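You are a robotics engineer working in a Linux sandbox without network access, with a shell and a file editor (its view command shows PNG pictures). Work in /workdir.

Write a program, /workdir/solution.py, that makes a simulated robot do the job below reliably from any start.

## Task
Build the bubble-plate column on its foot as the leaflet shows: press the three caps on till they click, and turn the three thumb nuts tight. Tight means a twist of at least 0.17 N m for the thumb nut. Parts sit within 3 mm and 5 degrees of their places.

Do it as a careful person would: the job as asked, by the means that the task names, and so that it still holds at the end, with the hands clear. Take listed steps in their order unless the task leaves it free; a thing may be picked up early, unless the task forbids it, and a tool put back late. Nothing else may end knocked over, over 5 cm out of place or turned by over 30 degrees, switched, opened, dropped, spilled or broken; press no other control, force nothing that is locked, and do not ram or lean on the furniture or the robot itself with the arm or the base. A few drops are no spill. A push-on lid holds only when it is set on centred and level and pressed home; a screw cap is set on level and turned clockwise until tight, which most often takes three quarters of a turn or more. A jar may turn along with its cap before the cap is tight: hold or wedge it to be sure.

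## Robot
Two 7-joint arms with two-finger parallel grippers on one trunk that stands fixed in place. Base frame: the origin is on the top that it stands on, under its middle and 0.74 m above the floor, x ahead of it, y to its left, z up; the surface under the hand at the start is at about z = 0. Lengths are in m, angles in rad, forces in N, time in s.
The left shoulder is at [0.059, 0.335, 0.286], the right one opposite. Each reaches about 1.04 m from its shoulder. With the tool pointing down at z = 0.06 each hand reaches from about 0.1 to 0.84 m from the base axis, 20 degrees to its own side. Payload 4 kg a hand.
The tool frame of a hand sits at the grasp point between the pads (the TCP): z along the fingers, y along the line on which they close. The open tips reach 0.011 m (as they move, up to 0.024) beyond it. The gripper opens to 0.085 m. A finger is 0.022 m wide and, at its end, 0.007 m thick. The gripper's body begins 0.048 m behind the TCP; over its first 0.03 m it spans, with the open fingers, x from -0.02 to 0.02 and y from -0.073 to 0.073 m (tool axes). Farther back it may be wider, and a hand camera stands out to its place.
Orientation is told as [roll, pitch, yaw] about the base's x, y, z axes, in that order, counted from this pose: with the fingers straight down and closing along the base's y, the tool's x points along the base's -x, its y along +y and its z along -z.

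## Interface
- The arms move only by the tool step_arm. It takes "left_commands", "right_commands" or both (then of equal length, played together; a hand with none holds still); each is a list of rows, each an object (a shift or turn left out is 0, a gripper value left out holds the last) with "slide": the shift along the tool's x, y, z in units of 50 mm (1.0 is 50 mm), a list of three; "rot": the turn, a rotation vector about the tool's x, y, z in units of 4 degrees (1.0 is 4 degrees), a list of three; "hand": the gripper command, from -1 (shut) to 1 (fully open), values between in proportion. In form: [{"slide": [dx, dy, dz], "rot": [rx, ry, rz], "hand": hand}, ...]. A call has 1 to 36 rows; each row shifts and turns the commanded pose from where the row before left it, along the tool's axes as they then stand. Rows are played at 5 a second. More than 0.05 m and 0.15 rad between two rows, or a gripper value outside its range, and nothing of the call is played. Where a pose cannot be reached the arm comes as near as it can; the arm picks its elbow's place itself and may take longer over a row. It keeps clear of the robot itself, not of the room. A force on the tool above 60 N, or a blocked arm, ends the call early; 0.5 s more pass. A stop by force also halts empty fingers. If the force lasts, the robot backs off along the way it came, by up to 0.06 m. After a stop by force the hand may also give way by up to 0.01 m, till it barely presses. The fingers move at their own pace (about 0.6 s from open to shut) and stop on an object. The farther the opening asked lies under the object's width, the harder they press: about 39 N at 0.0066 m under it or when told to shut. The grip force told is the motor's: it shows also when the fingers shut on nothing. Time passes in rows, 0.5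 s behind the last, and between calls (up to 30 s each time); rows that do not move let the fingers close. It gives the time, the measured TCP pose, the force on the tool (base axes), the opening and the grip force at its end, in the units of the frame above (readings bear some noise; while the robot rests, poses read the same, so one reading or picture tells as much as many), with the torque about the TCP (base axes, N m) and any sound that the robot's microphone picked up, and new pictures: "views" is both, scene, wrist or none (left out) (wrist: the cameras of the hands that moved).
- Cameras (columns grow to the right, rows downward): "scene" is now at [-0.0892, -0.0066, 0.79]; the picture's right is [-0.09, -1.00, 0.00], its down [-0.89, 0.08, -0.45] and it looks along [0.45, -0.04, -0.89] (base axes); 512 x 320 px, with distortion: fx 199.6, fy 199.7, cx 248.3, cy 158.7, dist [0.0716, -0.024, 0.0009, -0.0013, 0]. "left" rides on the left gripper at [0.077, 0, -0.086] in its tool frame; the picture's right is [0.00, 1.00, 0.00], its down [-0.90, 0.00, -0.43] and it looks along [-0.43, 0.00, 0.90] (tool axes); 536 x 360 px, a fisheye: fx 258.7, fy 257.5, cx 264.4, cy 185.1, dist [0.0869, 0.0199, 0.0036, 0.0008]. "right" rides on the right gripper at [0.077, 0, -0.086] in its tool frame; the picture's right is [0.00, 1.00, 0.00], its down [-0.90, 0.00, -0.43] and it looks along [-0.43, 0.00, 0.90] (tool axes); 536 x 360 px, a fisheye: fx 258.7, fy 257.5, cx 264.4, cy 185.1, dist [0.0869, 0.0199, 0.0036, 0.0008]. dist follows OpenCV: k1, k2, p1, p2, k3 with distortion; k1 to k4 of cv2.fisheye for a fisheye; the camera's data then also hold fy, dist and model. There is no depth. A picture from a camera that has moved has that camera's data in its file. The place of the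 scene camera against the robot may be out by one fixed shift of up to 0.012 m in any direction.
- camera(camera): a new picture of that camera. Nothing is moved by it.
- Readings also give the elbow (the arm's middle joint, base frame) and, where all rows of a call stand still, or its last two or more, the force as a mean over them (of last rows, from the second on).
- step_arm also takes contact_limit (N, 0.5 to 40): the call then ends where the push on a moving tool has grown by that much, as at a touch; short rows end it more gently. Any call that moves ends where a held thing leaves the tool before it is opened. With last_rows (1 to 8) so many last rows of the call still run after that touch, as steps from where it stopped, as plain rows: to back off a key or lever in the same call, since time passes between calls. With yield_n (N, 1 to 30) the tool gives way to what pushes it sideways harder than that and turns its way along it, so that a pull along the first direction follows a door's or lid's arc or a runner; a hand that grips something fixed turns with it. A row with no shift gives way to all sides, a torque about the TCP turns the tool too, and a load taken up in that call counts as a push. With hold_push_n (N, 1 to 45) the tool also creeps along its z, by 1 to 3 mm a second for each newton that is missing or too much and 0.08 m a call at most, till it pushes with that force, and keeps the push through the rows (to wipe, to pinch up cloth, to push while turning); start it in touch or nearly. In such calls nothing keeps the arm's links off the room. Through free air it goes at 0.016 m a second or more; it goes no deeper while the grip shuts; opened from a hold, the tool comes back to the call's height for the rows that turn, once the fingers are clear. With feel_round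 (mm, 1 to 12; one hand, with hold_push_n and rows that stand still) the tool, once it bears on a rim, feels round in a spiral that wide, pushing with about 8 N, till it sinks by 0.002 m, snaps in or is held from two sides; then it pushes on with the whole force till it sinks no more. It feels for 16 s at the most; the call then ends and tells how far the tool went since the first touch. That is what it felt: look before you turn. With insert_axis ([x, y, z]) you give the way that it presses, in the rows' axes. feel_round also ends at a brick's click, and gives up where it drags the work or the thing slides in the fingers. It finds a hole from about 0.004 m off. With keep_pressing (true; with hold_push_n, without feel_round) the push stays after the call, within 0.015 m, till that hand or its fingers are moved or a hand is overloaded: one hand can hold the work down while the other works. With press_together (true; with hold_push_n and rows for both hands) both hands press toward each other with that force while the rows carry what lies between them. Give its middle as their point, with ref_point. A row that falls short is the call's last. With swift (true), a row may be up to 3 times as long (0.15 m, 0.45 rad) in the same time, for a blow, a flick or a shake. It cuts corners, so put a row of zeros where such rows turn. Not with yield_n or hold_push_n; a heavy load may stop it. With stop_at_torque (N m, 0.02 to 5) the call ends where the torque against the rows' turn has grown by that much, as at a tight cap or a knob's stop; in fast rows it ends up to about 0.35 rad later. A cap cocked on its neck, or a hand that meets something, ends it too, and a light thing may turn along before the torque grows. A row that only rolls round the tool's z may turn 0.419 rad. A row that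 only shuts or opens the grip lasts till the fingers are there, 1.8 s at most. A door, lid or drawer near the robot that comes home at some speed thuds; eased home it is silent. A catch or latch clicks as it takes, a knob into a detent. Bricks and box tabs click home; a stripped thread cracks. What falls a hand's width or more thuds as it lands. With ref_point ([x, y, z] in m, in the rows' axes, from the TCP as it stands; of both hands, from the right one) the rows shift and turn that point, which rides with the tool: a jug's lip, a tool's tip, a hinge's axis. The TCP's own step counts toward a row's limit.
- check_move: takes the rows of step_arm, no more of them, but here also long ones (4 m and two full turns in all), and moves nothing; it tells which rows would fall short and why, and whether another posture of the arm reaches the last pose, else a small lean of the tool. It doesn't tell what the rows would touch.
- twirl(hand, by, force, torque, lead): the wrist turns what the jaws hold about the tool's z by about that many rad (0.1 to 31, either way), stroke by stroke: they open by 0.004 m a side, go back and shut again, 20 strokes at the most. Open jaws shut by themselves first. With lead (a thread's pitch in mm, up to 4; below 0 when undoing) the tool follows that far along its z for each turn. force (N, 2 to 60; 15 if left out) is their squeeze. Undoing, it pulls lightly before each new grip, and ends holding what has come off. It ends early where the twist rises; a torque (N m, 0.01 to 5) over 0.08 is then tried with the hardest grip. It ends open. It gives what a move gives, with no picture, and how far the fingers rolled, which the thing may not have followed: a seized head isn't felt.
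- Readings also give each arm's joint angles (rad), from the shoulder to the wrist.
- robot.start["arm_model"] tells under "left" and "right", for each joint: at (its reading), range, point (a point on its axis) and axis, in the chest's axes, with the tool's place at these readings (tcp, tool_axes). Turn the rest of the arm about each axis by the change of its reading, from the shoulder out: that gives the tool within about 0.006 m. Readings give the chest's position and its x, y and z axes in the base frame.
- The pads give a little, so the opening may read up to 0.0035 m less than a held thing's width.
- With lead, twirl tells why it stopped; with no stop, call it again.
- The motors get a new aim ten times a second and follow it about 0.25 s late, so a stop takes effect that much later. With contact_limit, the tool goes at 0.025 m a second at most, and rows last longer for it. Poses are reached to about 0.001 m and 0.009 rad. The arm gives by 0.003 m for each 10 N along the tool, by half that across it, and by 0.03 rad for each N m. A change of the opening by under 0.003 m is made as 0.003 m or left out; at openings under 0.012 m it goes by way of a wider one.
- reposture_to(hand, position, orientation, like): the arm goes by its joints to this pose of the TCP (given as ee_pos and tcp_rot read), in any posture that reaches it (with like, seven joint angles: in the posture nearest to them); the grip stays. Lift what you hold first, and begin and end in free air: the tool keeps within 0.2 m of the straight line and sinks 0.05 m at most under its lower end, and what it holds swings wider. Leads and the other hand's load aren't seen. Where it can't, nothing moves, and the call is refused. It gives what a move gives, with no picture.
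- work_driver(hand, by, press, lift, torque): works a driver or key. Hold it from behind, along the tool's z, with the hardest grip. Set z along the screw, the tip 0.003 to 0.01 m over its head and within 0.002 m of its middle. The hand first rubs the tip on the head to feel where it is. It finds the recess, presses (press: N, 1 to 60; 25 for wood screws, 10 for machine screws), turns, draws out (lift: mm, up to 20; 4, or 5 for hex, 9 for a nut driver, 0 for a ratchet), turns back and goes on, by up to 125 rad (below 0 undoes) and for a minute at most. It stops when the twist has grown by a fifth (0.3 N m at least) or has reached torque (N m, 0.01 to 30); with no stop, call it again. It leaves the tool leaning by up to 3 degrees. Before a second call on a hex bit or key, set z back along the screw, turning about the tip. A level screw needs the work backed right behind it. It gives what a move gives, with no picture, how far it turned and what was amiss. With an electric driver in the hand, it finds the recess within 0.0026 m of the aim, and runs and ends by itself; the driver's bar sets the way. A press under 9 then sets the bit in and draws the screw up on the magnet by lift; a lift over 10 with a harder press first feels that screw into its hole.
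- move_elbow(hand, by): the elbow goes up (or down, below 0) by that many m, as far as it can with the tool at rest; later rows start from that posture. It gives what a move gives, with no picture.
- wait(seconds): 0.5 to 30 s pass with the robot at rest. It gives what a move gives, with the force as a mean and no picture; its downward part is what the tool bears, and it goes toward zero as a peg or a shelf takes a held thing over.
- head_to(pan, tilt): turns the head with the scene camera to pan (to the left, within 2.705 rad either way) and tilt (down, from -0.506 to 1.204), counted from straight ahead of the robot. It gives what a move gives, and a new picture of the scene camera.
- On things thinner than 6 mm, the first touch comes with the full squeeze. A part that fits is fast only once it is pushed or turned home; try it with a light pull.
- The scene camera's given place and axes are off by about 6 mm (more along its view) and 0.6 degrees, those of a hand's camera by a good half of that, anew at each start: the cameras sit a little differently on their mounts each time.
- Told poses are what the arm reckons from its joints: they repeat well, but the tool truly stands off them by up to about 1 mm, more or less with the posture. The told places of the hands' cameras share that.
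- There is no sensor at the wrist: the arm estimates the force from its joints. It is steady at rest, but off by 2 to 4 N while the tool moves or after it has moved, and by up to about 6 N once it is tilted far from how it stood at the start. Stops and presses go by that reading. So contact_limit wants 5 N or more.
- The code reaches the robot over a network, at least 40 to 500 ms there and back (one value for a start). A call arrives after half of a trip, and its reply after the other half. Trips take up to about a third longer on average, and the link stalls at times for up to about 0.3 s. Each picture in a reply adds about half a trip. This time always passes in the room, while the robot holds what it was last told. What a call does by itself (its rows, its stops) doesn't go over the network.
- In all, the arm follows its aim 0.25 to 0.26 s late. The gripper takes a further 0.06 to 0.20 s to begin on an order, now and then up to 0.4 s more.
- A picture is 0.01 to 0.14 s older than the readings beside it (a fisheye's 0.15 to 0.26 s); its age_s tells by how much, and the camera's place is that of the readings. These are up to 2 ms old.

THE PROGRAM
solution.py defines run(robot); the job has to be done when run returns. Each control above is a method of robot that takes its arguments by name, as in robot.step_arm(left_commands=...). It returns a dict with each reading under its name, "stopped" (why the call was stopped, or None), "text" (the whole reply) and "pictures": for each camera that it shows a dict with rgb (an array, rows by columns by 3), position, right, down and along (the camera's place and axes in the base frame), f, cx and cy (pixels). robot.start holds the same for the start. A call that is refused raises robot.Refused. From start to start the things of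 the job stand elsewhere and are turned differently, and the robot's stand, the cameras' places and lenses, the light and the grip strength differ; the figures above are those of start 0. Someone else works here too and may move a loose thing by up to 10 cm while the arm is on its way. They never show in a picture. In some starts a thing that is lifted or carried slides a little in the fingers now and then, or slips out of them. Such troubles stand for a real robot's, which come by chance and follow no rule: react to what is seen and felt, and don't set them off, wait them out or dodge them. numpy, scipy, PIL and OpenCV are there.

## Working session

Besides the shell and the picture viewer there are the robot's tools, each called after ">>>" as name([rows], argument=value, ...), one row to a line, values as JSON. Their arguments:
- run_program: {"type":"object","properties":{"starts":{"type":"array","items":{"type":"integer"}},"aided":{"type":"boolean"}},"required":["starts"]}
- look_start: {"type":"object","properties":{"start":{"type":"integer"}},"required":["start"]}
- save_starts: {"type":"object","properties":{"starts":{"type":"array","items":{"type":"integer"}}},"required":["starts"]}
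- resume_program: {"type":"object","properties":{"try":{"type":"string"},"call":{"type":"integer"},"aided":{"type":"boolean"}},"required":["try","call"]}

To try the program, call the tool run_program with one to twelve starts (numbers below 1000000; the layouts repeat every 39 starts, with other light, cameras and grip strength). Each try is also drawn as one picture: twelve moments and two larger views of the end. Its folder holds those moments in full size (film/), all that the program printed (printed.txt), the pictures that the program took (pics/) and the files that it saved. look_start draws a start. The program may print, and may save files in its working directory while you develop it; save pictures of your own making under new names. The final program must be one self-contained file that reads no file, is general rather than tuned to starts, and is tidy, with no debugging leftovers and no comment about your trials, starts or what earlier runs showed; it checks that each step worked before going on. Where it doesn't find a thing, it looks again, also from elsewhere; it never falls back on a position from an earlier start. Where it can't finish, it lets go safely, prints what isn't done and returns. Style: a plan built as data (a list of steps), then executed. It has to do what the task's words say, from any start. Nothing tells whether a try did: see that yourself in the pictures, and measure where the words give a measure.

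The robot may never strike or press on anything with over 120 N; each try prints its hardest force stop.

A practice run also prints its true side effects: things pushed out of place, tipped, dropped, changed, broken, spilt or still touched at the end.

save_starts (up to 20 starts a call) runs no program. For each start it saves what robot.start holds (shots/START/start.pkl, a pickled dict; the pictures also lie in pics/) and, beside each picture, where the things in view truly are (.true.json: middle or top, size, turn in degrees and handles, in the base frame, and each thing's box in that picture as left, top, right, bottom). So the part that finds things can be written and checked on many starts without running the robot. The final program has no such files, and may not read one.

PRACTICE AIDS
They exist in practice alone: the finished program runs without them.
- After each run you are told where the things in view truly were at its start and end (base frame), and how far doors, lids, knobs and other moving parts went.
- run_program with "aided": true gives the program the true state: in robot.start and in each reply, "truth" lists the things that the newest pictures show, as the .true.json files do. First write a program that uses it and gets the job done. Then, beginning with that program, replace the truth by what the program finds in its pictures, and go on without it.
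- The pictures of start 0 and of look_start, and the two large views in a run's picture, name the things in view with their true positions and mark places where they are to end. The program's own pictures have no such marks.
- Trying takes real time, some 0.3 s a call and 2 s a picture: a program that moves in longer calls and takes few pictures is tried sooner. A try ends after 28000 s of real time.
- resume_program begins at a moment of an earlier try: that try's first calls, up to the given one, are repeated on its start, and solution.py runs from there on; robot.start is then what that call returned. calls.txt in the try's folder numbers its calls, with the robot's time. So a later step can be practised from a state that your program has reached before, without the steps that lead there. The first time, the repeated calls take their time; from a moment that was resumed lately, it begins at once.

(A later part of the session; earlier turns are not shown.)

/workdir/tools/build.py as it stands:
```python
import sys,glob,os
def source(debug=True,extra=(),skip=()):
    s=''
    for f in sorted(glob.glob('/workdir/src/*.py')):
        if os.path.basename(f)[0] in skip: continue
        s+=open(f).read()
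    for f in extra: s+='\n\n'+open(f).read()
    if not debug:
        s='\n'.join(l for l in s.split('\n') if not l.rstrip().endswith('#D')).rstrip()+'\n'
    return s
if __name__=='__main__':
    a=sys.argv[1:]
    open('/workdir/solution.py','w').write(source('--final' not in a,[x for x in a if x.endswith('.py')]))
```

>>> run_program(starts=[1014,1018,1022,1026,1030,1034,1038,1042,1046,1050])

```text
start 1014: the program ran to its end; ended at 3272 s after 1439 calls; force stops 0; side effects: none; picture: runs/051_start1014/film.png
truly, at the start (base frame, m): bubble plate middle [0.442, 0.277, 0.026], turned -55.0 degrees; overflow pipe middle [0.366, 0.101, 0.032], turned 92.0 degrees; sight glass middle [0.159, -0.124, 0.035], turned -43.0 degrees; red gasket middle [0.324, -0.359, 0.005], turned 56.0 degrees; brass flange middle [0.386, -0.154, 0.018], turned 77.0 degrees; bubble cap middle [0.235, 0.223, 0.011], turned -178.0 degrees; bubble cap middle [0.287, 0.248, 0.011], turned -148.0 degrees; bubble cap middle [0.182, 0.137, 0.011], turned -54.0 degrees; thumb nut middle [0.482, -0.28, 0.008], turned -176.0 degrees; thumb nut middle [0.319, -0.014, 0.008], turned -54.0 degrees; thumb nut middle [0.483, 0.127, 0.008], turned 132.0 degrees; plate rest middle [0.399, 0.284, 0.009], turned -94.0 degrees; leaflet middle [0.655, 0.088, 0.133], turned -92.0 degrees; peg block middle [0.38, 0.42, 0.015], turned -90.0 degrees
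truly, at the end (base frame, m): bubble plate middle [0.34, 0.1, 0.057], turned -90.0 degrees; sight glass middle [0.339, 0.1, 0.085], turned 108.0 degrees; brass flange middle [0.34, 0.101, 0.141], turned 150.0 degrees; bubble cap middle [0.35, 0.082, 0.062], turned -129.0 degrees; thumb nut middle [0.313, 0.053, 0.135], turned 122.0 degrees; thumb nut middle [0.394, 0.1, 0.135], turned -131.0 degrees; thumb nut middle [0.313, 0.147, 0.135], turned -40.0 degrees; copper cup middle [0.165, -0.945, 0.021], turned -90.0 degrees; yellow box middle [0.245, -0.945, 0.012], turned -85.0 degrees; label feeder middle [0.396, -0.915, 0.038], turned -90.0 degrees
The column is built: all three caps clicked and all three nuts are tight.

start 1018: the program ran to its end; ended at 2595 s after 1499 calls; force stops 3, the hardest at 72 N; side effects: none; picture: runs/051_start1018/film.png
truly, at the start (base frame, m): bubble plate middle [0.296, 0.026, 0.014], turned -106.0 degrees; overflow pipe middle [0.279, 0.525, 0.024], turned -72.0 degrees; sight glass middle [0.115, 0.093, 0.035], turned 104.0 degrees; red gasket middle [0.335, -0.239, 0.005], turned 30.0 degrees; brass flange middle [0.111, -0.178, 0.018], turned 158.0 degrees; bubble cap middle [0.314, 0.254, 0.011], turned 27.0 degrees; bubble cap middle [0.424, 0.105, 0.011], turned -83.0 degrees; bubble cap middle [0.113, 0.195, 0.011], turned -121.0 degrees; thumb nut middle [0.406, 0.018, 0.008], turned 53.0 degrees; thumb nut middle [0.296, -0.114, 0.008], turned -89.0 degrees; thumb nut middle [0.36, -0.084, 0.008], turned -93.0 degrees; leaflet middle [0.573, 0.021, 0.133], turned -93.0 degrees; plate rest middle [0.35, 0.33, 0.009], turned -90.0 degrees
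truly, at the end (base frame, m): bubble plate middle [0.29, 0.15, 0.057], turned -90.0 degrees; sight glass middle [0.289, 0.151, 0.086], turned 101.0 degrees; brass flange middle [0.289, 0.15, 0.142], turned -90.0 degrees; thumb nut middle [0.231, -0.078, 0.008], turned 79.0 degrees; thumb nut middle [0.264, -0.128, 0.008], turned -59.0 degrees; thumb nut middle [0.311, -0.201, 0.012], turned -46.0 degrees; label feeder middle [0.346, -0.865, 0.038], turned -90.0 degrees; yellow box middle [0.195, -0.895, 0.012], turned -85.0 degrees; copper cup middle [0.115, -0.895, 0.021], turned -90.0 degrees; peg block middle [0.33, 0.47, 0.015], turned -90.0 degrees; green box middle [0.16, -0.99, 0.014], turned 4.0 degrees
set cap 2 on its riser: the cap is no longer in its place
set nut 1 on its rod: the right arm does not get to its aim
set nut 1 on its rod: the right arm does not get to its aim
set nut 1 on its rod: the right arm does not get to its aim
set nut 1 on its rod: the right arm does not get to its aim
set nut 1 on its rod: the right arm was stopped in row 13 (right hand): the force on the tool passed its limit at 60 N (the readings are from after the stop); the commanded pose is now the measured one
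set nut 1 on its rod: the right arm does not get to its aim
set nut 1 on its rod: the nut is not to be found
set nut 1 on its rod: the nut is not to be found
Not done: set nut 1 on its rod; run nut 1 down; set nut 2 on its rod; run nut 2 down; set nut 3 on its rod; run nut 3 down; turn the three nuts tight

start 1022: the program ran to its end; ended at 4278 s after 1925 calls; force stops 0; side effects: none; picture: runs/051_start1022/film.png
truly, at the start (base frame, m): bubble plate middle [0.34, 0.185, 0.023], turned -130.0 degrees; overflow pipe middle [0.298, 0.385, 0.024], turned 96.0 degrees; sight glass middle [0.18, -0.143, 0.035], turned 174.0 degrees; red gasket middle [0.403, -0.377, 0.005], turned -112.0 degrees; brass flange middle [0.405, -0.176, 0.018], turned 121.0 degrees; bubble cap middle [0.48, 0.401, 0.011], turned 23.0 degrees; bubble cap middle [0.15, 0.053, 0.011], turned 132.0 degrees; bubble cap middle [0.17, 0.299, 0.011], turned 29.0 degrees; thumb nut middle [0.277, -0.211, 0.008], turned 170.0 degrees; thumb nut middle [0.282, -0.149, 0.008], turned -113.0 degrees; thumb nut middle [0.227, 0.059, 0.008], turned 79.0 degrees; leaflet middle [0.631, -0.024, 0.133], turned -97.0 degrees; plate rest middle [0.301, 0.224, 0.009], turned -58.0 degrees; peg block middle [0.38, 0.32, 0.015], turned -90.0 degrees
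truly, at the end (base frame, m): bubble plate middle [0.34, -0.001, 0.057], turned 150.0 degrees; overflow pipe middle [0.34, -0.001, 0.057], turned 78.0 degrees; sight glass middle [0.34, 0.0, 0.085], turned -84.0 degrees; brass flange middle [0.34, 0.0, 0.141], turned 30.0 degrees; bubble cap middle [0.35, -0.018, 0.062], turned -13.0 degrees; bubble cap middle [0.35, 0.017, 0.062], turned 152.0 degrees; bubble cap middle [0.32, -0.001, 0.062], turned -7.0 degrees; thumb nut middle [0.313, -0.047, 0.135], turned 166.0 degrees; thumb nut middle [0.313, 0.047, 0.135], turned -97.0 degrees; thumb nut middle [0.394, 0.0, 0.135], turned -10.0 degrees
The column is built: all three caps clicked and all three nuts are tight.

start 1026: the program ran to its end; ended at 3312 s after 1645 calls; force stops 0; side effects: none; picture: runs/051_start1026/film.png
truly, at the start (base frame, m): bubble plate middle [0.215, 0.06, 0.014], turned 110.0 degrees; overflow pipe middle [0.445, 0.432, 0.024], turned -14.0 degrees; sight glass middle [0.236, -0.154, 0.035], turned -37.0 degrees; red gasket middle [0.362, -0.321, 0.005], turned -145.0 degrees; brass flange middle [0.421, -0.121, 0.018], turned -97.0 degrees; bubble cap middle [0.241, -0.062, 0.011], turned 156.0 degrees; bubble cap middle [0.203, 0.373, 0.011], turned 121.0 degrees; bubble cap middle [0.457, 0.319, 0.011], turned -77.0 degrees; thumb nut middle [0.428, -0.223, 0.008], turned 60.0 degrees; thumb nut middle [0.27, -0.269, 0.008], turned 89.0 degrees; thumb nut middle [0.103, 0.009, 0.008], turned -110.0 degrees; plate rest middle [0.4, 0.23, 0.009], turned -90.0 degrees; leaflet middle [0.637, 0.122, 0.133], turned -94.0 degrees
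truly, at the end (base frame, m): bubble plate middle [0.34, 0.05, 0.057], turned 150.0 degrees; brass flange middle [0.34, 0.049, 0.141], turned -90.0 degrees; thumb nut middle [0.394, 0.05, 0.135], turned 68.0 degrees; thumb nut middle [0.313, 0.097, 0.135], turned 76.0 degrees; thumb nut middle [0.313, 0.003, 0.135], turned 166.0 degrees; copper cup middle [0.165, -0.995, 0.021], turned -90.0 degrees
set nut 1 on its rod: the nut is no longer in its place
set nut 3 on its rod: the nut is no longer in its place
set nut 3 on its rod: the right arm was stopped in row 4 (right hand): the held thing left the tool; the commanded pose is now the measured one
set nut 3 on its rod: the nut is no longer in its place
The column is built: all three caps clicked and all three nuts are tight.

start 1030: the program ran to its end; ended at 4300 s after 2481 calls; force stops 0; side effects: none; picture: runs/051_start1030/film.png
truly, at the start (base frame, m): bubble plate middle [0.209, 0.453, 0.009], turned 69.0 degrees; overflow pipe middle [0.238, 0.167, 0.024], turned -55.0 degrees; sight glass middle [0.104, 0.049, 0.035], turned 79.0 degrees; red gasket middle [0.144, -0.071, 0.005], turned -143.0 degrees; brass flange middle [0.41, 0.002, 0.018], turned -5.0 degrees; bubble cap middle [0.143, 0.143, 0.011], turned 83.0 degrees; bubble cap middle [0.462, 0.118, 0.011], turned 170.0 degrees; bubble cap middle [0.252, 0.04, 0.011], turned -133.0 degrees; thumb nut middle [0.366, -0.289, 0.008], turned -49.0 degrees; thumb nut middle [0.545, -0.139, 0.008], turned 128.0 degrees; thumb nut middle [0.447, -0.224, 0.008], turned 131.0 degrees; plate rest middle [0.4, 0.33, 0.009], turned -90.0 degrees; leaflet middle [0.636, 0.192, 0.133], turned -98.0 degrees; peg block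 middle [0.38, 0.47, 0.015], turned -90.0 degrees
truly, at the end (base frame, m): bubble plate middle [0.34, 0.15, 0.057], turned 150.0 degrees; overflow pipe middle [0.339, 0.15, 0.057], turned -18.0 degrees; sight glass middle [0.339, 0.149, 0.086], turned 20.0 degrees; red gasket middle [0.144, -0.071, 0.005], turned -143.0 degrees; brass flange middle [0.41, 0.002, 0.018], turned -5.0 degrees; bubble cap middle [0.35, 0.132, 0.062], turned 53.0 degrees; bubble cap middle [0.35, 0.167, 0.062], turned -46.0 degrees; thumb nut middle [0.366, -0.289, 0.008], turned -49.0 degrees; thumb nut middle [0.545, -0.139, 0.008], turned 128.0 degrees; thumb nut middle [0.447, -0.224, 0.008], turned 131.0 degrees; copper cup middle [0.165, -0.895, 0.021], turned -90.0 degrees; yellow box middle [0.245, -0.895, 0.012], turned -85.0 degrees; label feeder middle [0.396, -0.865, 0.038], turned -90.0 degrees; green box middle [0.21, -0.99, 0.014], turned 4.0 degrees
slide the plate down the rods: nothing bears the plate
getting clear: nothing bears the plate
slide the plate down the rods: nothing bears the plate
getting clear: nothing bears the plate
lay the gasket on the glass: the gasket is no longer in its place
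lay the gasket on the glass: the gasket is no longer in its place
lay the gasket on the glass: the gasket is no longer in its place
lay the gasket on the glass: the gasket is no longer in its place
lay the gasket on the glass: the gasket is no longer in its place
lay the gasket on the glass: the gasket is no longer in its place
lay the gasket on the glass: the gasket is no longer in its place
lay the gasket on the glass: the gasket is no longer in its place
Not done: lay the gasket on the glass; slide the flange onto the rods; set nut 1 on its rod; run nut 1 down; set nut 2 on its rod; run nut 2 down; set nut 3 on its rod; run nut 3 down; turn the three nuts tight

start 1034: the program ran to its end; ended at 2871 s after 1495 calls; force stops 0; side effects: none; picture: runs/051_start1034/film.png
truly, at the start (base frame, m): bubble plate middle [0.395, 0.281, 0.027], turned 87.0 degrees; overflow pipe middle [0.247, 0.193, 0.024], turned 142.0 degrees; sight glass middle [0.15, 0.103, 0.035], turned -18.0 degrees; red gasket middle [0.182, -0.029, 0.005], turned 8.0 degrees; brass flange middle [0.39, -0.091, 0.018], turned -161.0 degrees; bubble cap middle [0.517, 0.417, 0.011], turned 150.0 degrees; bubble cap middle [0.173, 0.269, 0.011], turned 111.0 degrees; bubble cap middle [0.5, 0.105, 0.011], turned -129.0 degrees; thumb nut middle [0.363, -0.361, 0.008], turned 45.0 degrees; thumb nut middle [0.224, -0.262, 0.008], turned 89.0 degrees; thumb nut middle [0.424, -0.239, 0.008], turned -96.0 degrees; plate rest middle [0.385, 0.31, 0.009], turned -106.0 degrees; leaflet middle [0.657, 0.071, 0.133], turned -89.0 degrees
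truly, at the end (base frame, m): bubble plate middle [0.34, 0.1, 0.057], turned 150.0 degrees; overflow pipe middle [0.34, 0.1, 0.057], turned 94.0 degrees; sight glass middle [0.341, 0.1, 0.085], turned 61.0 degrees; brass flange middle [0.34, 0.1, 0.141], turned 150.0 degrees; thumb nut middle [0.313, 0.053, 0.135], turned -159.0 degrees; thumb nut middle [0.313, 0.147, 0.135], turned 148.0 degrees; thumb nut middle [0.394, 0.1, 0.135], turned 26.0 degrees; copper cup middle [0.165, -0.945, 0.021], turned -90.0 degrees; yellow box middle [0.245, -0.945, 0.012], turned -85.0 degrees; label feeder middle [0.396, -0.915, 0.038], turned -90.0 degrees
The column is built: all three caps clicked and all three nuts are tight.

start 1038: the program ran to its end; ended at 303 s after 177 calls; force stops 8, the hardest at 102 N; side effects: column peg was pushed out of place; picture: runs/051_start1038/film.png
truly, at the start (base frame, m): bubble plate middle [0.31, 0.297, 0.027], turned -17.0 degrees; overflow pipe middle [0.418, 0.182, 0.024], turned 48.0 degrees; sight glass middle [0.337, -0.339, 0.035], turned 70.0 degrees; red gasket middle [0.197, -0.112, 0.005], turned -169.0 degrees; brass flange middle [0.362, -0.153, 0.018], turned -21.0 degrees; bubble cap middle [0.185, 0.305, 0.011], turned 6.0 degrees; bubble cap middle [0.09, 0.133, 0.011], turned 102.0 degrees; bubble cap middle [0.456, 0.089, 0.011], turned 74.0 degrees; thumb nut middle [0.218, 0.025, 0.008], turned 10.0 degrees; thumb nut middle [0.275, 0.003, 0.008], turned 166.0 degrees; thumb nut middle [0.419, -0.328, 0.008], turned -145.0 degrees; leaflet middle [0.597, -0.005, 0.133], turned -92.0 degrees; plate rest middle [0.322, 0.271, 0.009], turned -106.0 degrees; peg block middle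 [0.38, 0.42, 0.015], turned -90.0 degrees
truly, at the end (base frame, m): bubble plate middle [0.288, 0.292, 0.027], turned -9.0 degrees; overflow pipe middle [0.406, 0.183, 0.024], turned 66.0 degrees; sight glass middle [0.337, -0.339, 0.035], turned 70.0 degrees; red gasket middle [0.197, -0.112, 0.005], turned -169.0 degrees; brass flange middle [0.362, -0.153, 0.018], turned -21.0 degrees; bubble cap middle [0.185, 0.305, 0.011], turned 6.0 degrees; bubble cap middle [0.09, 0.133, 0.011], turned 102.0 degrees; bubble cap middle [0.42, 0.142, 0.011], turned 29.0 degrees; thumb nut middle [0.218, 0.025, 0.008], turned 10.0 degrees; thumb nut middle [0.275, 0.003, 0.008], turned 166.0 degrees; thumb nut middle [0.419, -0.328, 0.008], turned -145.0 degrees; copper cup middle [0.165, -0.945, 0.021], turned -90.0 degrees; peg block middle [0.326, 0.511, 0.015], turned -99.0 degrees; yellow box middle [0.245, -0.945, 0.012], turned -85.0 degrees; label feeder middle [0.396, -0.915, 0.038], turned -90.0 degrees; leaflet middle [0.419, 0.417, 0.151], turned -44.0 degrees
slide the plate down the rods: the right arm was stopped in row 3 (right hand): the force on the tool passed its limit at 101 N (the readings are from after the stop); the commanded pose is now the measured one
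slide the plate down the rods: the right arm was stopped in row 4 (right hand): the force on the tool passed its limit at 72 N (the readings are from after the stop); the commanded pose is now the measured one
slide the plate down the rods: the right arm was stopped in row 4 (right hand): the force on the tool passed its limit at 102 N (the readings are from after the stop); the commanded pose is now the measured one
slide the plate down the rods: the right arm was stopped in row 4 (right hand): the force on the tool passed its limit at 100 N (the readings are from after the stop); the commanded pose is now the measured one
slide the plate down the rods: the right arm was stopped in row 4 (right hand): the force on the tool passed its limit at 70 N (the readings are from after the stop); the commanded pose is now the measured one
slide the plate down the rods: the right arm was stopped in row 2 (right hand): the force on the tool passed its limit at 60 N (the readings are from after the stop); the commanded pose is now the measured one
slide the plate down the rods: the right arm was stopped in row 4 (right hand): the force on the tool passed its limit at 101 N (the readings are from after the stop); the commanded pose is now the measured one
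slide the plate down the rods: the right arm was stopped in row 4 (right hand): the force on the tool passed its limit at 70 N (the readings are from after the stop); the commanded pose is now the measured one
Not done: slide the plate down the rods; put the pipe into the plate; set cap 1 on its riser; press cap 1 till it clicks; set cap 2 on its riser; press cap 2 till it clicks; set cap 3 on its riser; press cap 3 till it clicks; stand the glass on the plate; lay the gasket on the glass; slide the flange onto the rods; set nut 1 on its rod; run nut 1 down; set nut 2 on its rod; run nut 2 down; set nut 3 on its rod; run nut 3 down; turn the three nuts tight

start 1042: the program ran to its end; ended at 3791 s after 1911 calls; force stops 0; side effects: none; picture: runs/051_start1042/film.png
truly, at the start (base frame, m): bubble plate middle [0.363, 0.255, 0.027], turned -82.0 degrees; overflow pipe middle [0.515, 0.223, 0.024], turned -96.0 degrees; sight glass middle [0.459, -0.266, 0.035], turned 108.0 degrees; red gasket middle [0.289, -0.25, 0.005], turned -57.0 degrees; brass flange middle [0.455, -0.014, 0.018], turned -76.0 degrees; bubble cap middle [0.074, 0.158, 0.011], turned -39.0 degrees; bubble cap middle [0.232, 0.341, 0.011], turned -172.0 degrees; bubble cap middle [0.253, 0.391, 0.011], turned 41.0 degrees; thumb nut middle [0.347, -0.01, 0.008], turned -128.0 degrees; thumb nut middle [0.203, 0.118, 0.008], turned -137.0 degrees; thumb nut middle [0.208, -0.08, 0.008], turned 11.0 degrees; plate rest middle [0.363, 0.255, 0.009], turned -97.0 degrees; peg block middle [0.38, 0.42, 0.015], turned -90.0 degrees; leaflet middle [0.655, 0.056, 0.133], turned -88.0 degrees
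truly, at the end (base frame, m): bubble plate middle [0.34, 0.1, 0.057], turned -90.0 degrees; overflow pipe middle [0.34, 0.1, 0.057], turned -64.0 degrees; sight glass middle [0.341, 0.1, 0.085], turned 160.0 degrees; brass flange middle [0.339, 0.1, 0.141], turned -90.0 degrees; bubble cap middle [0.32, 0.1, 0.062], turned 168.0 degrees; bubble cap middle [0.351, 0.118, 0.062], turned -40.0 degrees; bubble cap middle [0.35, 0.083, 0.062], turned 4.0 degrees; thumb nut middle [0.394, 0.1, 0.135], turned -116.0 degrees; thumb nut middle [0.313, 0.147, 0.135], turned 164.0 degrees; thumb nut middle [0.313, 0.053, 0.135], turned 10.0 degrees; copper cup middle [0.165, -0.945, 0.021], turned -90.0 degrees; yellow box middle [0.245, -0.945, 0.012], turned -85.0 degrees; label feeder middle [0.396, -0.915, 0.038], turned -90.0 degrees
find the foot and the parts: the foot is not to be seen
find the foot and the parts: the leaflet is not to be seen
find the foot and the parts: the leaflet is not to be seen
find the foot and the parts: the foot is not to be seen
The column is built: all three caps clicked and all three nuts are tight.

start 1046: the program ran to its end; ended at 2846 s after 1379 calls; force stops 0; side effects: none; picture: runs/051_start1046/film.png
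truly, at the start (base frame, m): bubble plate middle [0.453, 0.141, 0.024], turned 104.0 degrees; overflow pipe middle [0.227, 0.212, 0.024], turned -133.0 degrees; sight glass middle [0.165, -0.017, 0.035], turned 89.0 degrees; red gasket middle [0.516, -0.389, 0.005], turned -26.0 degrees; brass flange middle [0.376, -0.176, 0.018], turned -178.0 degrees; bubble cap middle [0.198, 0.066, 0.011], turned -51.0 degrees; bubble cap middle [0.517, 0.012, 0.011], turned 148.0 degrees; bubble cap middle [0.56, 0.282, 0.011], turned -97.0 degrees; thumb nut middle [0.49, -0.057, 0.008], turned -23.0 degrees; thumb nut middle [0.364, -0.428, 0.008], turned -152.0 degrees; thumb nut middle [0.458, -0.007, 0.008], turned 66.0 degrees; plate rest middle [0.404, 0.154, 0.009], turned -101.0 degrees; peg block middle [0.38, 0.32, 0.015], turned -90.0 degrees; leaflet middle [0.652, -0.019, 0.133], turned -92.0 degrees
truly, at the end (base frame, m): bubble plate middle [0.34, -0.001, 0.057], turned 30.0 degrees; overflow pipe middle [0.34, 0.0, 0.057], turned 156.0 degrees; sight glass middle [0.34, -0.001, 0.086], turned 38.0 degrees; brass flange middle [0.341, 0.0, 0.141], turned -90.0 degrees; bubble cap middle [0.35, 0.017, 0.062], turned -26.0 degrees; bubble cap middle [0.32, -0.001, 0.062], turned 150.0 degrees; bubble cap middle [0.35, -0.018, 0.062], turned -120.0 degrees; thumb nut middle [0.313, 0.047, 0.135], turned 1.0 degrees; thumb nut middle [0.313, -0.047, 0.135], turned 83.0 degrees; thumb nut middle [0.394, 0.0, 0.135], turned 114.0 degrees
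The column is built: all three caps clicked and all three nuts are tight.

start 1050: the program ran to its end; ended at 3802 s after 2015 calls; force stops 0; side effects: none; picture: runs/051_start1050/film.png
truly, at the start (base frame, m): bubble plate middle [0.331, 0.084, 0.026], turned -80.0 degrees; overflow pipe middle [0.28, 0.239, 0.024], turned 115.0 degrees; sight glass middle [0.175, 0.046, 0.035], turned 24.0 degrees; red gasket middle [0.056, -0.126, 0.005], turned 89.0 degrees; brass flange middle [0.366, -0.245, 0.018], turned -31.0 degrees; bubble cap middle [0.439, 0.139, 0.011], turned 168.0 degrees; bubble cap middle [0.331, 0.356, 0.011], turned -158.0 degrees; bubble cap middle [0.212, 0.234, 0.011], turned 178.0 degrees; thumb nut middle [0.514, -0.401, 0.008], turned 94.0 degrees; thumb nut middle [0.192, -0.152, 0.008], turned 47.0 degrees; thumb nut middle [0.244, -0.339, 0.008], turned 58.0 degrees; leaflet middle [0.589, -0.038, 0.133], turned -91.0 degrees; plate rest middle [0.352, 0.128, 0.009], turned -70.0 degrees; peg block middle [0.33, 0.27, 0.015], turned -90.0 degrees
truly, at the end (base frame, m): bubble plate middle [0.29, -0.05, 0.057], turned 30.0 degrees; overflow pipe middle [0.29, -0.05, 0.057], turned 158.0 degrees; sight glass middle [0.289, -0.05, 0.085], turned -137.0 degrees; brass flange middle [0.29, -0.05, 0.141], turned -90.0 degrees; bubble cap middle [0.3, -0.032, 0.062], turned -124.0 degrees; bubble cap middle [0.3, -0.068, 0.062], turned 170.0 degrees; bubble cap middle [0.269, -0.05, 0.062], turned 57.0 degrees; thumb nut middle [0.263, -0.003, 0.135], turned 114.0 degrees; thumb nut middle [0.344, -0.05, 0.135], turned 166.0 degrees; thumb nut middle [0.263, -0.097, 0.135], turned -47.0 degrees
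set nut 1 on its rod: the nut does not sit in its place
set nut 2 on its rod: the left arm was stopped in row 8 (left hand): the held thing left the tool; the commanded pose is now the measured one
set nut 3 on its rod: the left arm was stopped in row 12 (left hand): the held thing left the tool; the commanded pose is now the measured one
set nut 3 on its rod: the left arm was stopped in row 6 (left hand): the held thing left the tool; the commanded pose is now the measured one
set nut 3 on its rod: the right arm was stopped in row 4 (right hand): the held thing left the tool; the commanded pose is now the measured one
The column is built: all three caps clicked and all three nuts are tight.
```

```bash
cd /workdir; ls runs/051_start1038 runs/051_start1038/pics | head -60; ls runs/051_start1038/pics | wc -l
```

```text
runs/051_start1038:
calls.txt
film
film.png
pics
printed.txt
solution.py

runs/051_start1038/pics:
000_left.json
000_left.png
000_right.json
000_right.png
000_scene.json
000_scene.png
001_scene.json
001_scene.png
027_left.json
027_left.png
031_left.json
031_left.png
034_left.json
034_left.png
038_left.json
038_left.png
044_left.json
044_left.png
048_left.json
048_left.png
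051_left.json
051_left.png
055_left.json
055_left.png
061_left.json
061_left.png
065_left.json
065_left.png
078_right.json
078_right.png
081_right.json
081_right.png
085_right.json
085_right.png
088_right.json
088_right.png
092_right.json
092_right.png
095_right.json
095_right.png
099_right.json
099_right.png
102_right.json
102_right.png
107_right.json
107_right.png
110_right.json
110_right.png
114_right.json
114_right.png
117_right.json
68
```

View /workdir/runs/051_start1038/film.png

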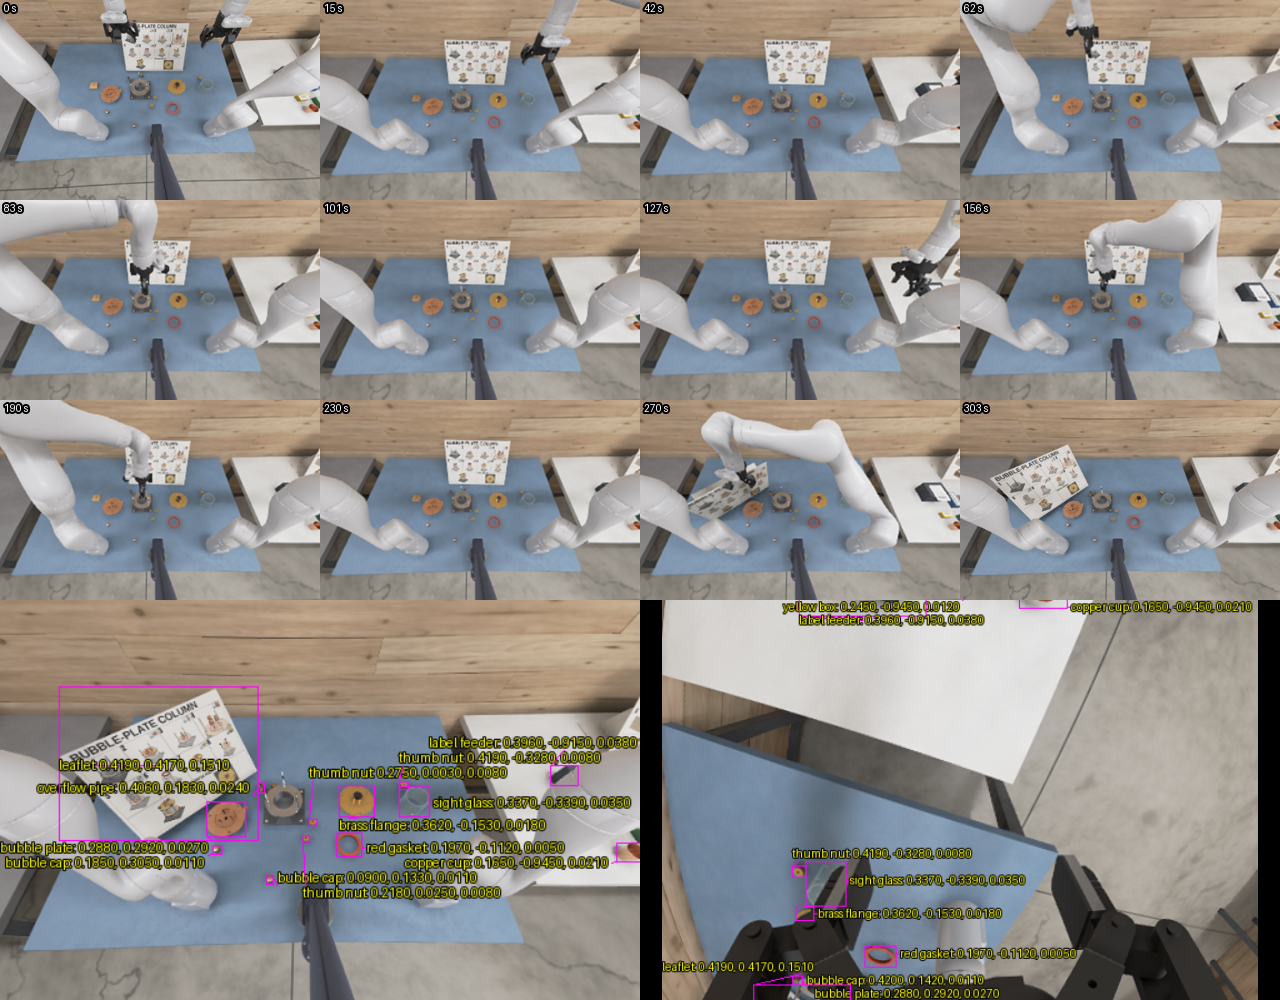

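```bash
cd /workdir; python3 tools/build.py
```

```text
(no output)
```

>>> run_program(starts=[1038,1030,1018,1042], aided=true)

```text
start 1038: the program ran to its end; ended at 4859 s after 2862 calls; force stops 0; side effects: column peg was pushed out of place; picture: runs/052_start1038/film.png
truly, at the start (base frame, m): bubble plate middle [0.31, 0.297, 0.027], turned -17.0 degrees; overflow pipe middle [0.418, 0.182, 0.024], turned 48.0 degrees; sight glass middle [0.337, -0.339, 0.035], turned 70.0 degrees; red gasket middle [0.197, -0.112, 0.005], turned -169.0 degrees; brass flange middle [0.362, -0.153, 0.018], turned -21.0 degrees; bubble cap middle [0.185, 0.305, 0.011], turned 6.0 degrees; bubble cap middle [0.09, 0.133, 0.011], turned 102.0 degrees; bubble cap middle [0.456, 0.089, 0.011], turned 74.0 degrees; thumb nut middle [0.218, 0.025, 0.008], turned 10.0 degrees; thumb nut middle [0.275, 0.003, 0.008], turned 166.0 degrees; thumb nut middle [0.419, -0.328, 0.008], turned -145.0 degrees; leaflet middle [0.597, -0.005, 0.133], turned -92.0 degrees; plate rest middle [0.322, 0.271, 0.009], turned -106.0 degrees; peg block middle [0.38, 0.42, 0.015], turned -90.0 degrees
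truly, at the end (base frame, m): bubble plate middle [0.307, 0.297, 0.027], turned -15.0 degrees; sight glass middle [0.337, -0.339, 0.035], turned 70.0 degrees; red gasket middle [0.197, -0.112, 0.005], turned -169.0 degrees; brass flange middle [0.362, -0.153, 0.018], turned -21.0 degrees; bubble cap middle [0.185, 0.305, 0.011], turned 6.0 degrees; bubble cap middle [0.09, 0.133, 0.011], turned 102.0 degrees; bubble cap middle [0.42, 0.15, 0.011], turned 60.0 degrees; thumb nut middle [0.218, 0.025, 0.008], turned 10.0 degrees; thumb nut middle [0.275, 0.003, 0.008], turned 166.0 degrees; thumb nut middle [0.419, -0.328, 0.008], turned -145.0 degrees; peg block middle [0.283, 0.643, 0.015], turned -95.0 degrees; copper cup middle [0.165, -0.945, 0.021], turned -90.0 degrees; yellow box middle [0.245, -0.945, 0.012], turned -85.0 degrees; label feeder middle [0.396, -0.915, 0.038], turned -90.0 degrees
slide the plate down the rods: the plate is not to be found
slide the plate down the rods: the plate is not to be found
slide the plate down the rods: the plate is not to be found
slide the plate down the rods: the plate is not to be found
slide the plate down the rods: the plate is not to be found
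slide the plate down the rods: the plate is not to be found
slide the plate down the rods: the plate is not to be found
slide the plate down the rods: the plate is not to be found
Not done: slide the plate down the rods; put the pipe into the plate; set cap 1 on its riser; press cap 1 till it clicks; set cap 2 on its riser; press cap 2 till it clicks; set cap 3 on its riser; press cap 3 till it clicks; stand the glass on the plate; lay the gasket on the glass; slide the flange onto the rods; set nut 1 on its rod; run nut 1 down; set nut 2 on its rod; run nut 2 down; set nut 3 on its rod; run nut 3 down; turn the three nuts tight

start 1030: the program ran to its end; ended at 6562 s after 3902 calls; force stops 0; side effects: none; picture: runs/052_start1030/film.png
truly, at the start (base frame, m): bubble plate middle [0.209, 0.453, 0.009], turned 69.0 degrees; overflow pipe middle [0.238, 0.167, 0.024], turned -55.0 degrees; sight glass middle [0.104, 0.049, 0.035], turned 79.0 degrees; red gasket middle [0.144, -0.071, 0.005], turned -143.0 degrees; brass flange middle [0.41, 0.002, 0.018], turned -5.0 degrees; bubble cap middle [0.143, 0.143, 0.011], turned 83.0 degrees; bubble cap middle [0.462, 0.118, 0.011], turned 170.0 degrees; bubble cap middle [0.252, 0.04, 0.011], turned -133.0 degrees; thumb nut middle [0.366, -0.289, 0.008], turned -49.0 degrees; thumb nut middle [0.545, -0.139, 0.008], turned 128.0 degrees; thumb nut middle [0.447, -0.224, 0.008], turned 131.0 degrees; plate rest middle [0.4, 0.33, 0.009], turned -90.0 degrees; leaflet middle [0.636, 0.192, 0.133], turned -98.0 degrees; peg block middle [0.38, 0.47, 0.015], turned -90.0 degrees
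truly, at the end (base frame, m): bubble plate middle [0.34, 0.15, 0.057], turned 150.0 degrees; overflow pipe middle [0.339, 0.15, 0.057], turned -27.0 degrees; sight glass middle [0.34, 0.149, 0.086], turned 120.0 degrees; red gasket middle [0.144, -0.071, 0.005], turned -143.0 degrees; brass flange middle [0.41, 0.002, 0.018], turned -5.0 degrees; bubble cap middle [0.35, 0.132, 0.062], turned 52.0 degrees; bubble cap middle [0.35, 0.167, 0.062], turned -47.0 degrees; bubble cap middle [0.319, 0.15, 0.062], turned 106.0 degrees; thumb nut middle [0.366, -0.289, 0.008], turned -49.0 degrees; thumb nut middle [0.545, -0.139, 0.008], turned 128.0 degrees; thumb nut middle [0.447, -0.224, 0.008], turned 131.0 degrees; copper cup middle [0.165, -0.895, 0.021], turned -90.0 degrees; yellow box middle [0.245, -0.895, 0.012], turned -85.0 degrees; label feeder middle [0.396, -0.865, 0.038], turned -90.0 degrees; green box middle [0.21, -0.99, 0.014], turned 4.0 degrees
lay the gasket on the glass: the gasket is no longer in its place
lay the gasket on the glass: the gasket is no longer in its place
lay the gasket on the glass: the gasket is no longer in its place
lay the gasket on the glass: the gasket is no longer in its place
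lay the gasket on the glass: the gasket is no longer in its place
lay the gasket on the glass: the gasket is no longer in its place
lay the gasket on the glass: the gasket is no longer in its place
lay the gasket on the glass: the gasket is no longer in its place
Not done: lay the gasket on the glass; slide the flange onto the rods; set nut 1 on its rod; run nut 1 down; set nut 2 on its rod; run nut 2 down; set nut 3 on its rod; run nut 3 down; turn the three nuts tight

start 1018: the program ran to its end; ended at 4773 s after 1082 calls; force stops 0; side effects: none; picture: runs/052_start1018/film.png
truly, at the start (base frame, m): bubble plate middle [0.296, 0.026, 0.014], turned -106.0 degrees; overflow pipe middle [0.279, 0.525, 0.024], turned -72.0 degrees; sight glass middle [0.115, 0.093, 0.035], turned 104.0 degrees; red gasket middle [0.335, -0.239, 0.005], turned 30.0 degrees; brass flange middle [0.111, -0.178, 0.018], turned 158.0 degrees; bubble cap middle [0.314, 0.254, 0.011], turned 27.0 degrees; bubble cap middle [0.424, 0.105, 0.011], turned -83.0 degrees; bubble cap middle [0.113, 0.195, 0.011], turned -121.0 degrees; thumb nut middle [0.406, 0.018, 0.008], turned 53.0 degrees; thumb nut middle [0.296, -0.114, 0.008], turned -89.0 degrees; thumb nut middle [0.36, -0.084, 0.008], turned -93.0 degrees; leaflet middle [0.573, 0.021, 0.133], turned -93.0 degrees; plate rest middle [0.35, 0.33, 0.009], turned -90.0 degrees
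truly, at the end (base frame, m): bubble plate middle [0.29, 0.15, 0.057], turned -90.0 degrees; overflow pipe middle [0.29, 0.15, 0.057], turned 156.0 degrees; sight glass middle [0.115, 0.093, 0.035], turned 104.0 degrees; red gasket middle [0.335, -0.239, 0.005], turned 30.0 degrees; brass flange middle [0.111, -0.178, 0.018], turned 158.0 degrees; bubble cap middle [0.301, 0.168, 0.062], turned -62.0 degrees; bubble cap middle [0.27, 0.15, 0.062], turned 95.0 degrees; thumb nut middle [0.201, -0.021, 0.008], turned -18.0 degrees; thumb nut middle [0.296, -0.114, 0.008], turned -89.0 degrees; thumb nut middle [0.36, -0.084, 0.008], turned -93.0 degrees; label feeder middle [0.346, -0.865, 0.038], turned -90.0 degrees; yellow box middle [0.195, -0.895, 0.012], turned -85.0 degrees; copper cup middle [0.115, -0.895, 0.021], turned -90.0 degrees; peg block middle [0.321, 0.473, 0.015], turned -86.0 degrees; green box middle [0.16, -0.99, 0.014], turned 4.0 degrees
set cap 2 on its riser: the cap is no longer in its place
set cap 3 on its riser: there is no way to take the cap
set cap 3 on its riser: there is no way to take the cap
set cap 3 on its riser: there is no way to take the cap
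set cap 3 on its riser: there is no way to take the cap
set cap 3 on its riser: there is no way to take the cap
set cap 3 on its riser: there is no way to take the cap
set cap 3 on its riser: there is no way to take the cap
set cap 3 on its riser: there is no way to take the cap
Not done: set cap 3 on its riser; press cap 3 till it clicks; stand the glass on the plate; lay the gasket on the glass; slide the flange onto the rods; set nut 1 on its rod; run nut 1 down; set nut 2 on its rod; run nut 2 down; set nut 3 on its rod; run nut 3 down; turn the three nuts tight

start 1042: the program ran to its end; ended at 3770 s after 1896 calls; force stops 0; side effects: none; picture: runs/052_start1042/film.png
truly, at the start (base frame, m): bubble plate middle [0.363, 0.255, 0.027], turned -82.0 degrees; overflow pipe middle [0.515, 0.223, 0.024], turned -96.0 degrees; sight glass middle [0.459, -0.266, 0.035], turned 108.0 degrees; red gasket middle [0.289, -0.25, 0.005], turned -57.0 degrees; brass flange middle [0.455, -0.014, 0.018], turned -76.0 degrees; bubble cap middle [0.074, 0.158, 0.011], turned -39.0 degrees; bubble cap middle [0.232, 0.341, 0.011], turned -172.0 degrees; bubble cap middle [0.253, 0.391, 0.011], turned 41.0 degrees; thumb nut middle [0.347, -0.01, 0.008], turned -128.0 degrees; thumb nut middle [0.203, 0.118, 0.008], turned -137.0 degrees; thumb nut middle [0.208, -0.08, 0.008], turned 11.0 degrees; plate rest middle [0.363, 0.255, 0.009], turned -97.0 degrees; peg block middle [0.38, 0.42, 0.015], turned -90.0 degrees; leaflet middle [0.655, 0.056, 0.133], turned -88.0 degrees
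truly, at the end (base frame, m): bubble plate middle [0.34, 0.1, 0.057], turned -90.0 degrees; sight glass middle [0.34, 0.1, 0.085], turned 47.0 degrees; brass flange middle [0.34, 0.1, 0.141], turned -90.0 degrees; thumb nut middle [0.394, 0.1, 0.135], turned 142.0 degrees; thumb nut middle [0.313, 0.147, 0.135], turned -104.0 degrees; thumb nut middle [0.313, 0.053, 0.135], turned 129.0 degrees; copper cup middle [0.165, -0.945, 0.021], turned -90.0 degrees; yellow box middle [0.245, -0.945, 0.012], turned -85.0 degrees; label feeder middle [0.396, -0.915, 0.038], turned -90.0 degrees
find the foot and the parts: the foot is not to be seen
find the foot and the parts: the foot is not to be seen
set cap 1 on its riser: the cap is no longer in its place
The column is built: all three caps clicked and all three nuts are tight.
```

```bash
cd /workdir; for s in 1038 1030 1018 1042; do ls -l --time-style=full-iso runs/052_start$s/log.txt runs/052_start$s/film.png | cut -c25-; tail -1 runs/052_start$s/log.txt; done; ls -l --time-style=full-iso runs/051_start*/film.png | cut -c25-; grep -n "leaflet\|foot \|calibrated" runs/052_start1038/log.txt runs/052_start1042/log.txt runs/052_start1030/log.txt runs/052_start1018/log.txt | cut -c1-220
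```

```text
 1506336 1970-01-01 00:00:00.000000000 +0000 runs/052_start1038/film.png
  223583 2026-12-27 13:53:40.245669409 +0000 runs/052_start1038/log.txt
END 2 20 532
 1540608 1970-01-01 00:00:00.000000000 +0000 runs/052_start1030/film.png
  291321 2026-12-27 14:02:15.969525265 +0000 runs/052_start1030/log.txt
END 11 20 378
 1443135 1970-01-01 00:00:00.000000000 +0000 runs/052_start1018/film.png
   91930 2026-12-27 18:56:23.481670551 +0000 runs/052_start1018/log.txt
END 8 20 19022
 1445364 1970-01-01 00:00:00.000000000 +0000 runs/052_start1042/film.png
  179294 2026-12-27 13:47:05.956806797 +0000 runs/052_start1042/log.txt
END 20 20 231
 1438370 1970-01-01 00:00:00.000000000 +0000 runs/051_start1014/film.png
 1429686 1970-01-01 00:00:00.000000000 +0000 runs/051_start1018/film.png
 1392298 1970-01-01 00:00:00.000000000 +0000 runs/051_start1022/film.png
 1419445 1970-01-01 00:00:00.000000000 +0000 runs/051_start1026/film.png
 1521171 1970-01-01 00:00:00.000000000 +0000 runs/051_start1030/film.png
 1419881 1970-01-01 00:00:00.000000000 +0000 runs/051_start1034/film.png
 1526273 1970-01-01 00:00:00.000000000 +0000 runs/051_start1038/film.png
 1444575 1970-01-01 00:00:00.000000000 +0000 runs/051_start1042/film.png
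 1395933 1970-01-01 00:00:00.000000000 +0000 runs/051_start1046/film.png
 1461417 1970-01-01 00:00:00.000000000 +0000 runs/051_start1050/film.png
runs/052_start1038/log.txt:1:STEP find the foot and the parts
runs/052_start1038/log.txt:54:leaflet [595.   -6.4   0. ] yaw -1.5 tilt 0.0
runs/052_start1038/log.txt:55:    foot [339.  98.] 1.28 [343.  96.] 1.20 [343.  94.] 1.11 [329. 302.] 0.60 [315. 286.] 0.59
runs/052_start1038/log.txt:70:calibrated right 6 3 [340.2  99.8   0. ] yaw 0.1 tilt 0.0 0.74 [-2.  -2.8 -7.9  0.2 -6.5  0.4 -2.4 -0.5 -0.5]
runs/052_start1038/log.txt:84:calibrated left 6 4 [340.   99.9   0. ] yaw -0.1 tilt 0.0 0.72 [-0.7  1.7  2.3  7.5 -2.9  2.2 -2.5 -1.  -1.7]
runs/052_start1042/log.txt:1:STEP find the foot and the parts
runs/052_start1042/log.txt:50:leaflet [653.   61.4   0. ] yaw 1.5 tilt 0.0
runs/052_start1042/log.txt:51:    foot [443. -17.] 0.49 [451.  -9.] 0.34 [463.  -3.] 0.31
runs/052_start1042/log.txt:66:calibrated right 6 3 [443.  -18.3   0. ] yaw 140.1 tilt 0.0 0.18 [ 2.9  1.6 -0.9  6.1 -5.1 -2.4  7.4  0.7 -0.2]
runs/052_start1042/log.txt:67:TROUBLE the foot is not to be seen
runs/052_start1042/log.txt:70:STEP find the foot and the parts
runs/052_start1042/log.txt:115:leaflet [500.5  -5.5   0. ] yaw 13.5 tilt 0.0
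runs/052_start1042/log.txt:116:    foot [675. -31.] 0.36 [675. -31.] 0.33 [659. 197.] 0.21
runs/052_start1042/log.txt:122:calibrated right 2 4 [674.3 -31.4   0. ] yaw 120.4 tilt 0.0 0.23 [-2.3  2.2  0.6  6.8  7.6  2.3  4.4  0.5 -0.3]
runs/052_start1042/log.txt:134:calibrated left 2 4 [672.6 -34.3   0. ] yaw -38.4 tilt 0.0 0.22 [  0.8  -2.8   2.9 -10.8  -1.3   6.3   1.6   0.9   0.9]
runs/052_start1042/log.txt:149:calibrated left 4 4 [659.5 198.3   0. ] yaw 176.8 tilt 0.0 0.23 [ 0.2 -3.   0.8 -8.3 -7.5 -1.  -0.9 -1.7  0.7]
runs/052_start1042/log.txt:150:TROUBLE the foot is not to be seen
runs/052_start1042/log.txt:153:STEP find the foot and the parts
runs/052_start1042/log.txt:197:leaflet [686.7  93.8   0. ] yaw -4.5 tilt 0.0
runs/052_start1042/log.txt:198:    foot [337. 103.] 1.02 [337. 103.] 1.01 [337. 105.] 0.92 [373. 267.] 0.59 [351. 257.] 0.52
runs/052_start1042/log.txt:214:calibrated right 6 3 [340.1  99.9   0. ] yaw -0.0 tilt 0.0 0.67 [ 1.1  2.8 -5.4 -3.9 -2.4  1.2  1.3 -1.6 -0.6]
runs/052_start1042/log.txt:230:calibrated left 6 4 [340.8  99.4   0. ] yaw 0.1 tilt 0.0 0.74 [-1.5  0.1  9.7 -2.1 -2.9  6.7 -0.7 -0.9 -1.5]
runs/052_start1030/log.txt:1:STEP find the foot and the parts
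runs/052_start1030/log.txt:53:leaflet [632.2 197.    0. ] yaw -7.5 tilt 0.0
runs/052_start1030/log.txt:54:    foot [337. 149.] 1.18 [337. 147.] 1.16 [347. 149.] 1.03 [415.  -1.] 0.34 [415.   3.] 0.32
runs/052_start1030/log.txt:70:calibrated right 6 2 [339.9 149.9   0. ] yaw 0.2 tilt 0.0 0.7 [-1.6 -2.5 -4.8  1.3  3.8  2.  -1.1 -1.6 -1.6]
runs/052_start1030/log.txt:86:calibrated left 6 4 [340.1 149.8   0. ] yaw -0.3 tilt 0.0 0.51 [ -3.3   5.    1.9  -0.   -4.7   2.9 -28.   -1.6   0.6]
runs/052_start1018/log.txt:1:STEP find the foot and the parts
runs/052_start1018/log.txt:54:leaflet [566.9  18.2   0. ] yaw -3.0 tilt 0.0
runs/052_start1018/log.txt:55:    foot [287. 151.] 1.27 [287. 151.] 1.27 [285. 153.] 1.22 [ 125. -177.] 0.53 [287.  27.] 0.44
runs/052_start1018/log.txt:70:calibrated right 6 2 [290.1 149.9   0. ] yaw 0.0 tilt 0.0 0.7 [ 3.1 -0.9 -2.  -3.6 -6.2  1.8  1.9 -1.9 -1. ]
runs/052_start1018/log.txt:84:calibrated left 5 4 [289.4 150.1   0. ] yaw -0.2 tilt 0.0 0.71 [ 1.3  0.1  5.2  7.7 -9.9 -0.6  2.1 -2.7 -1.7]
```

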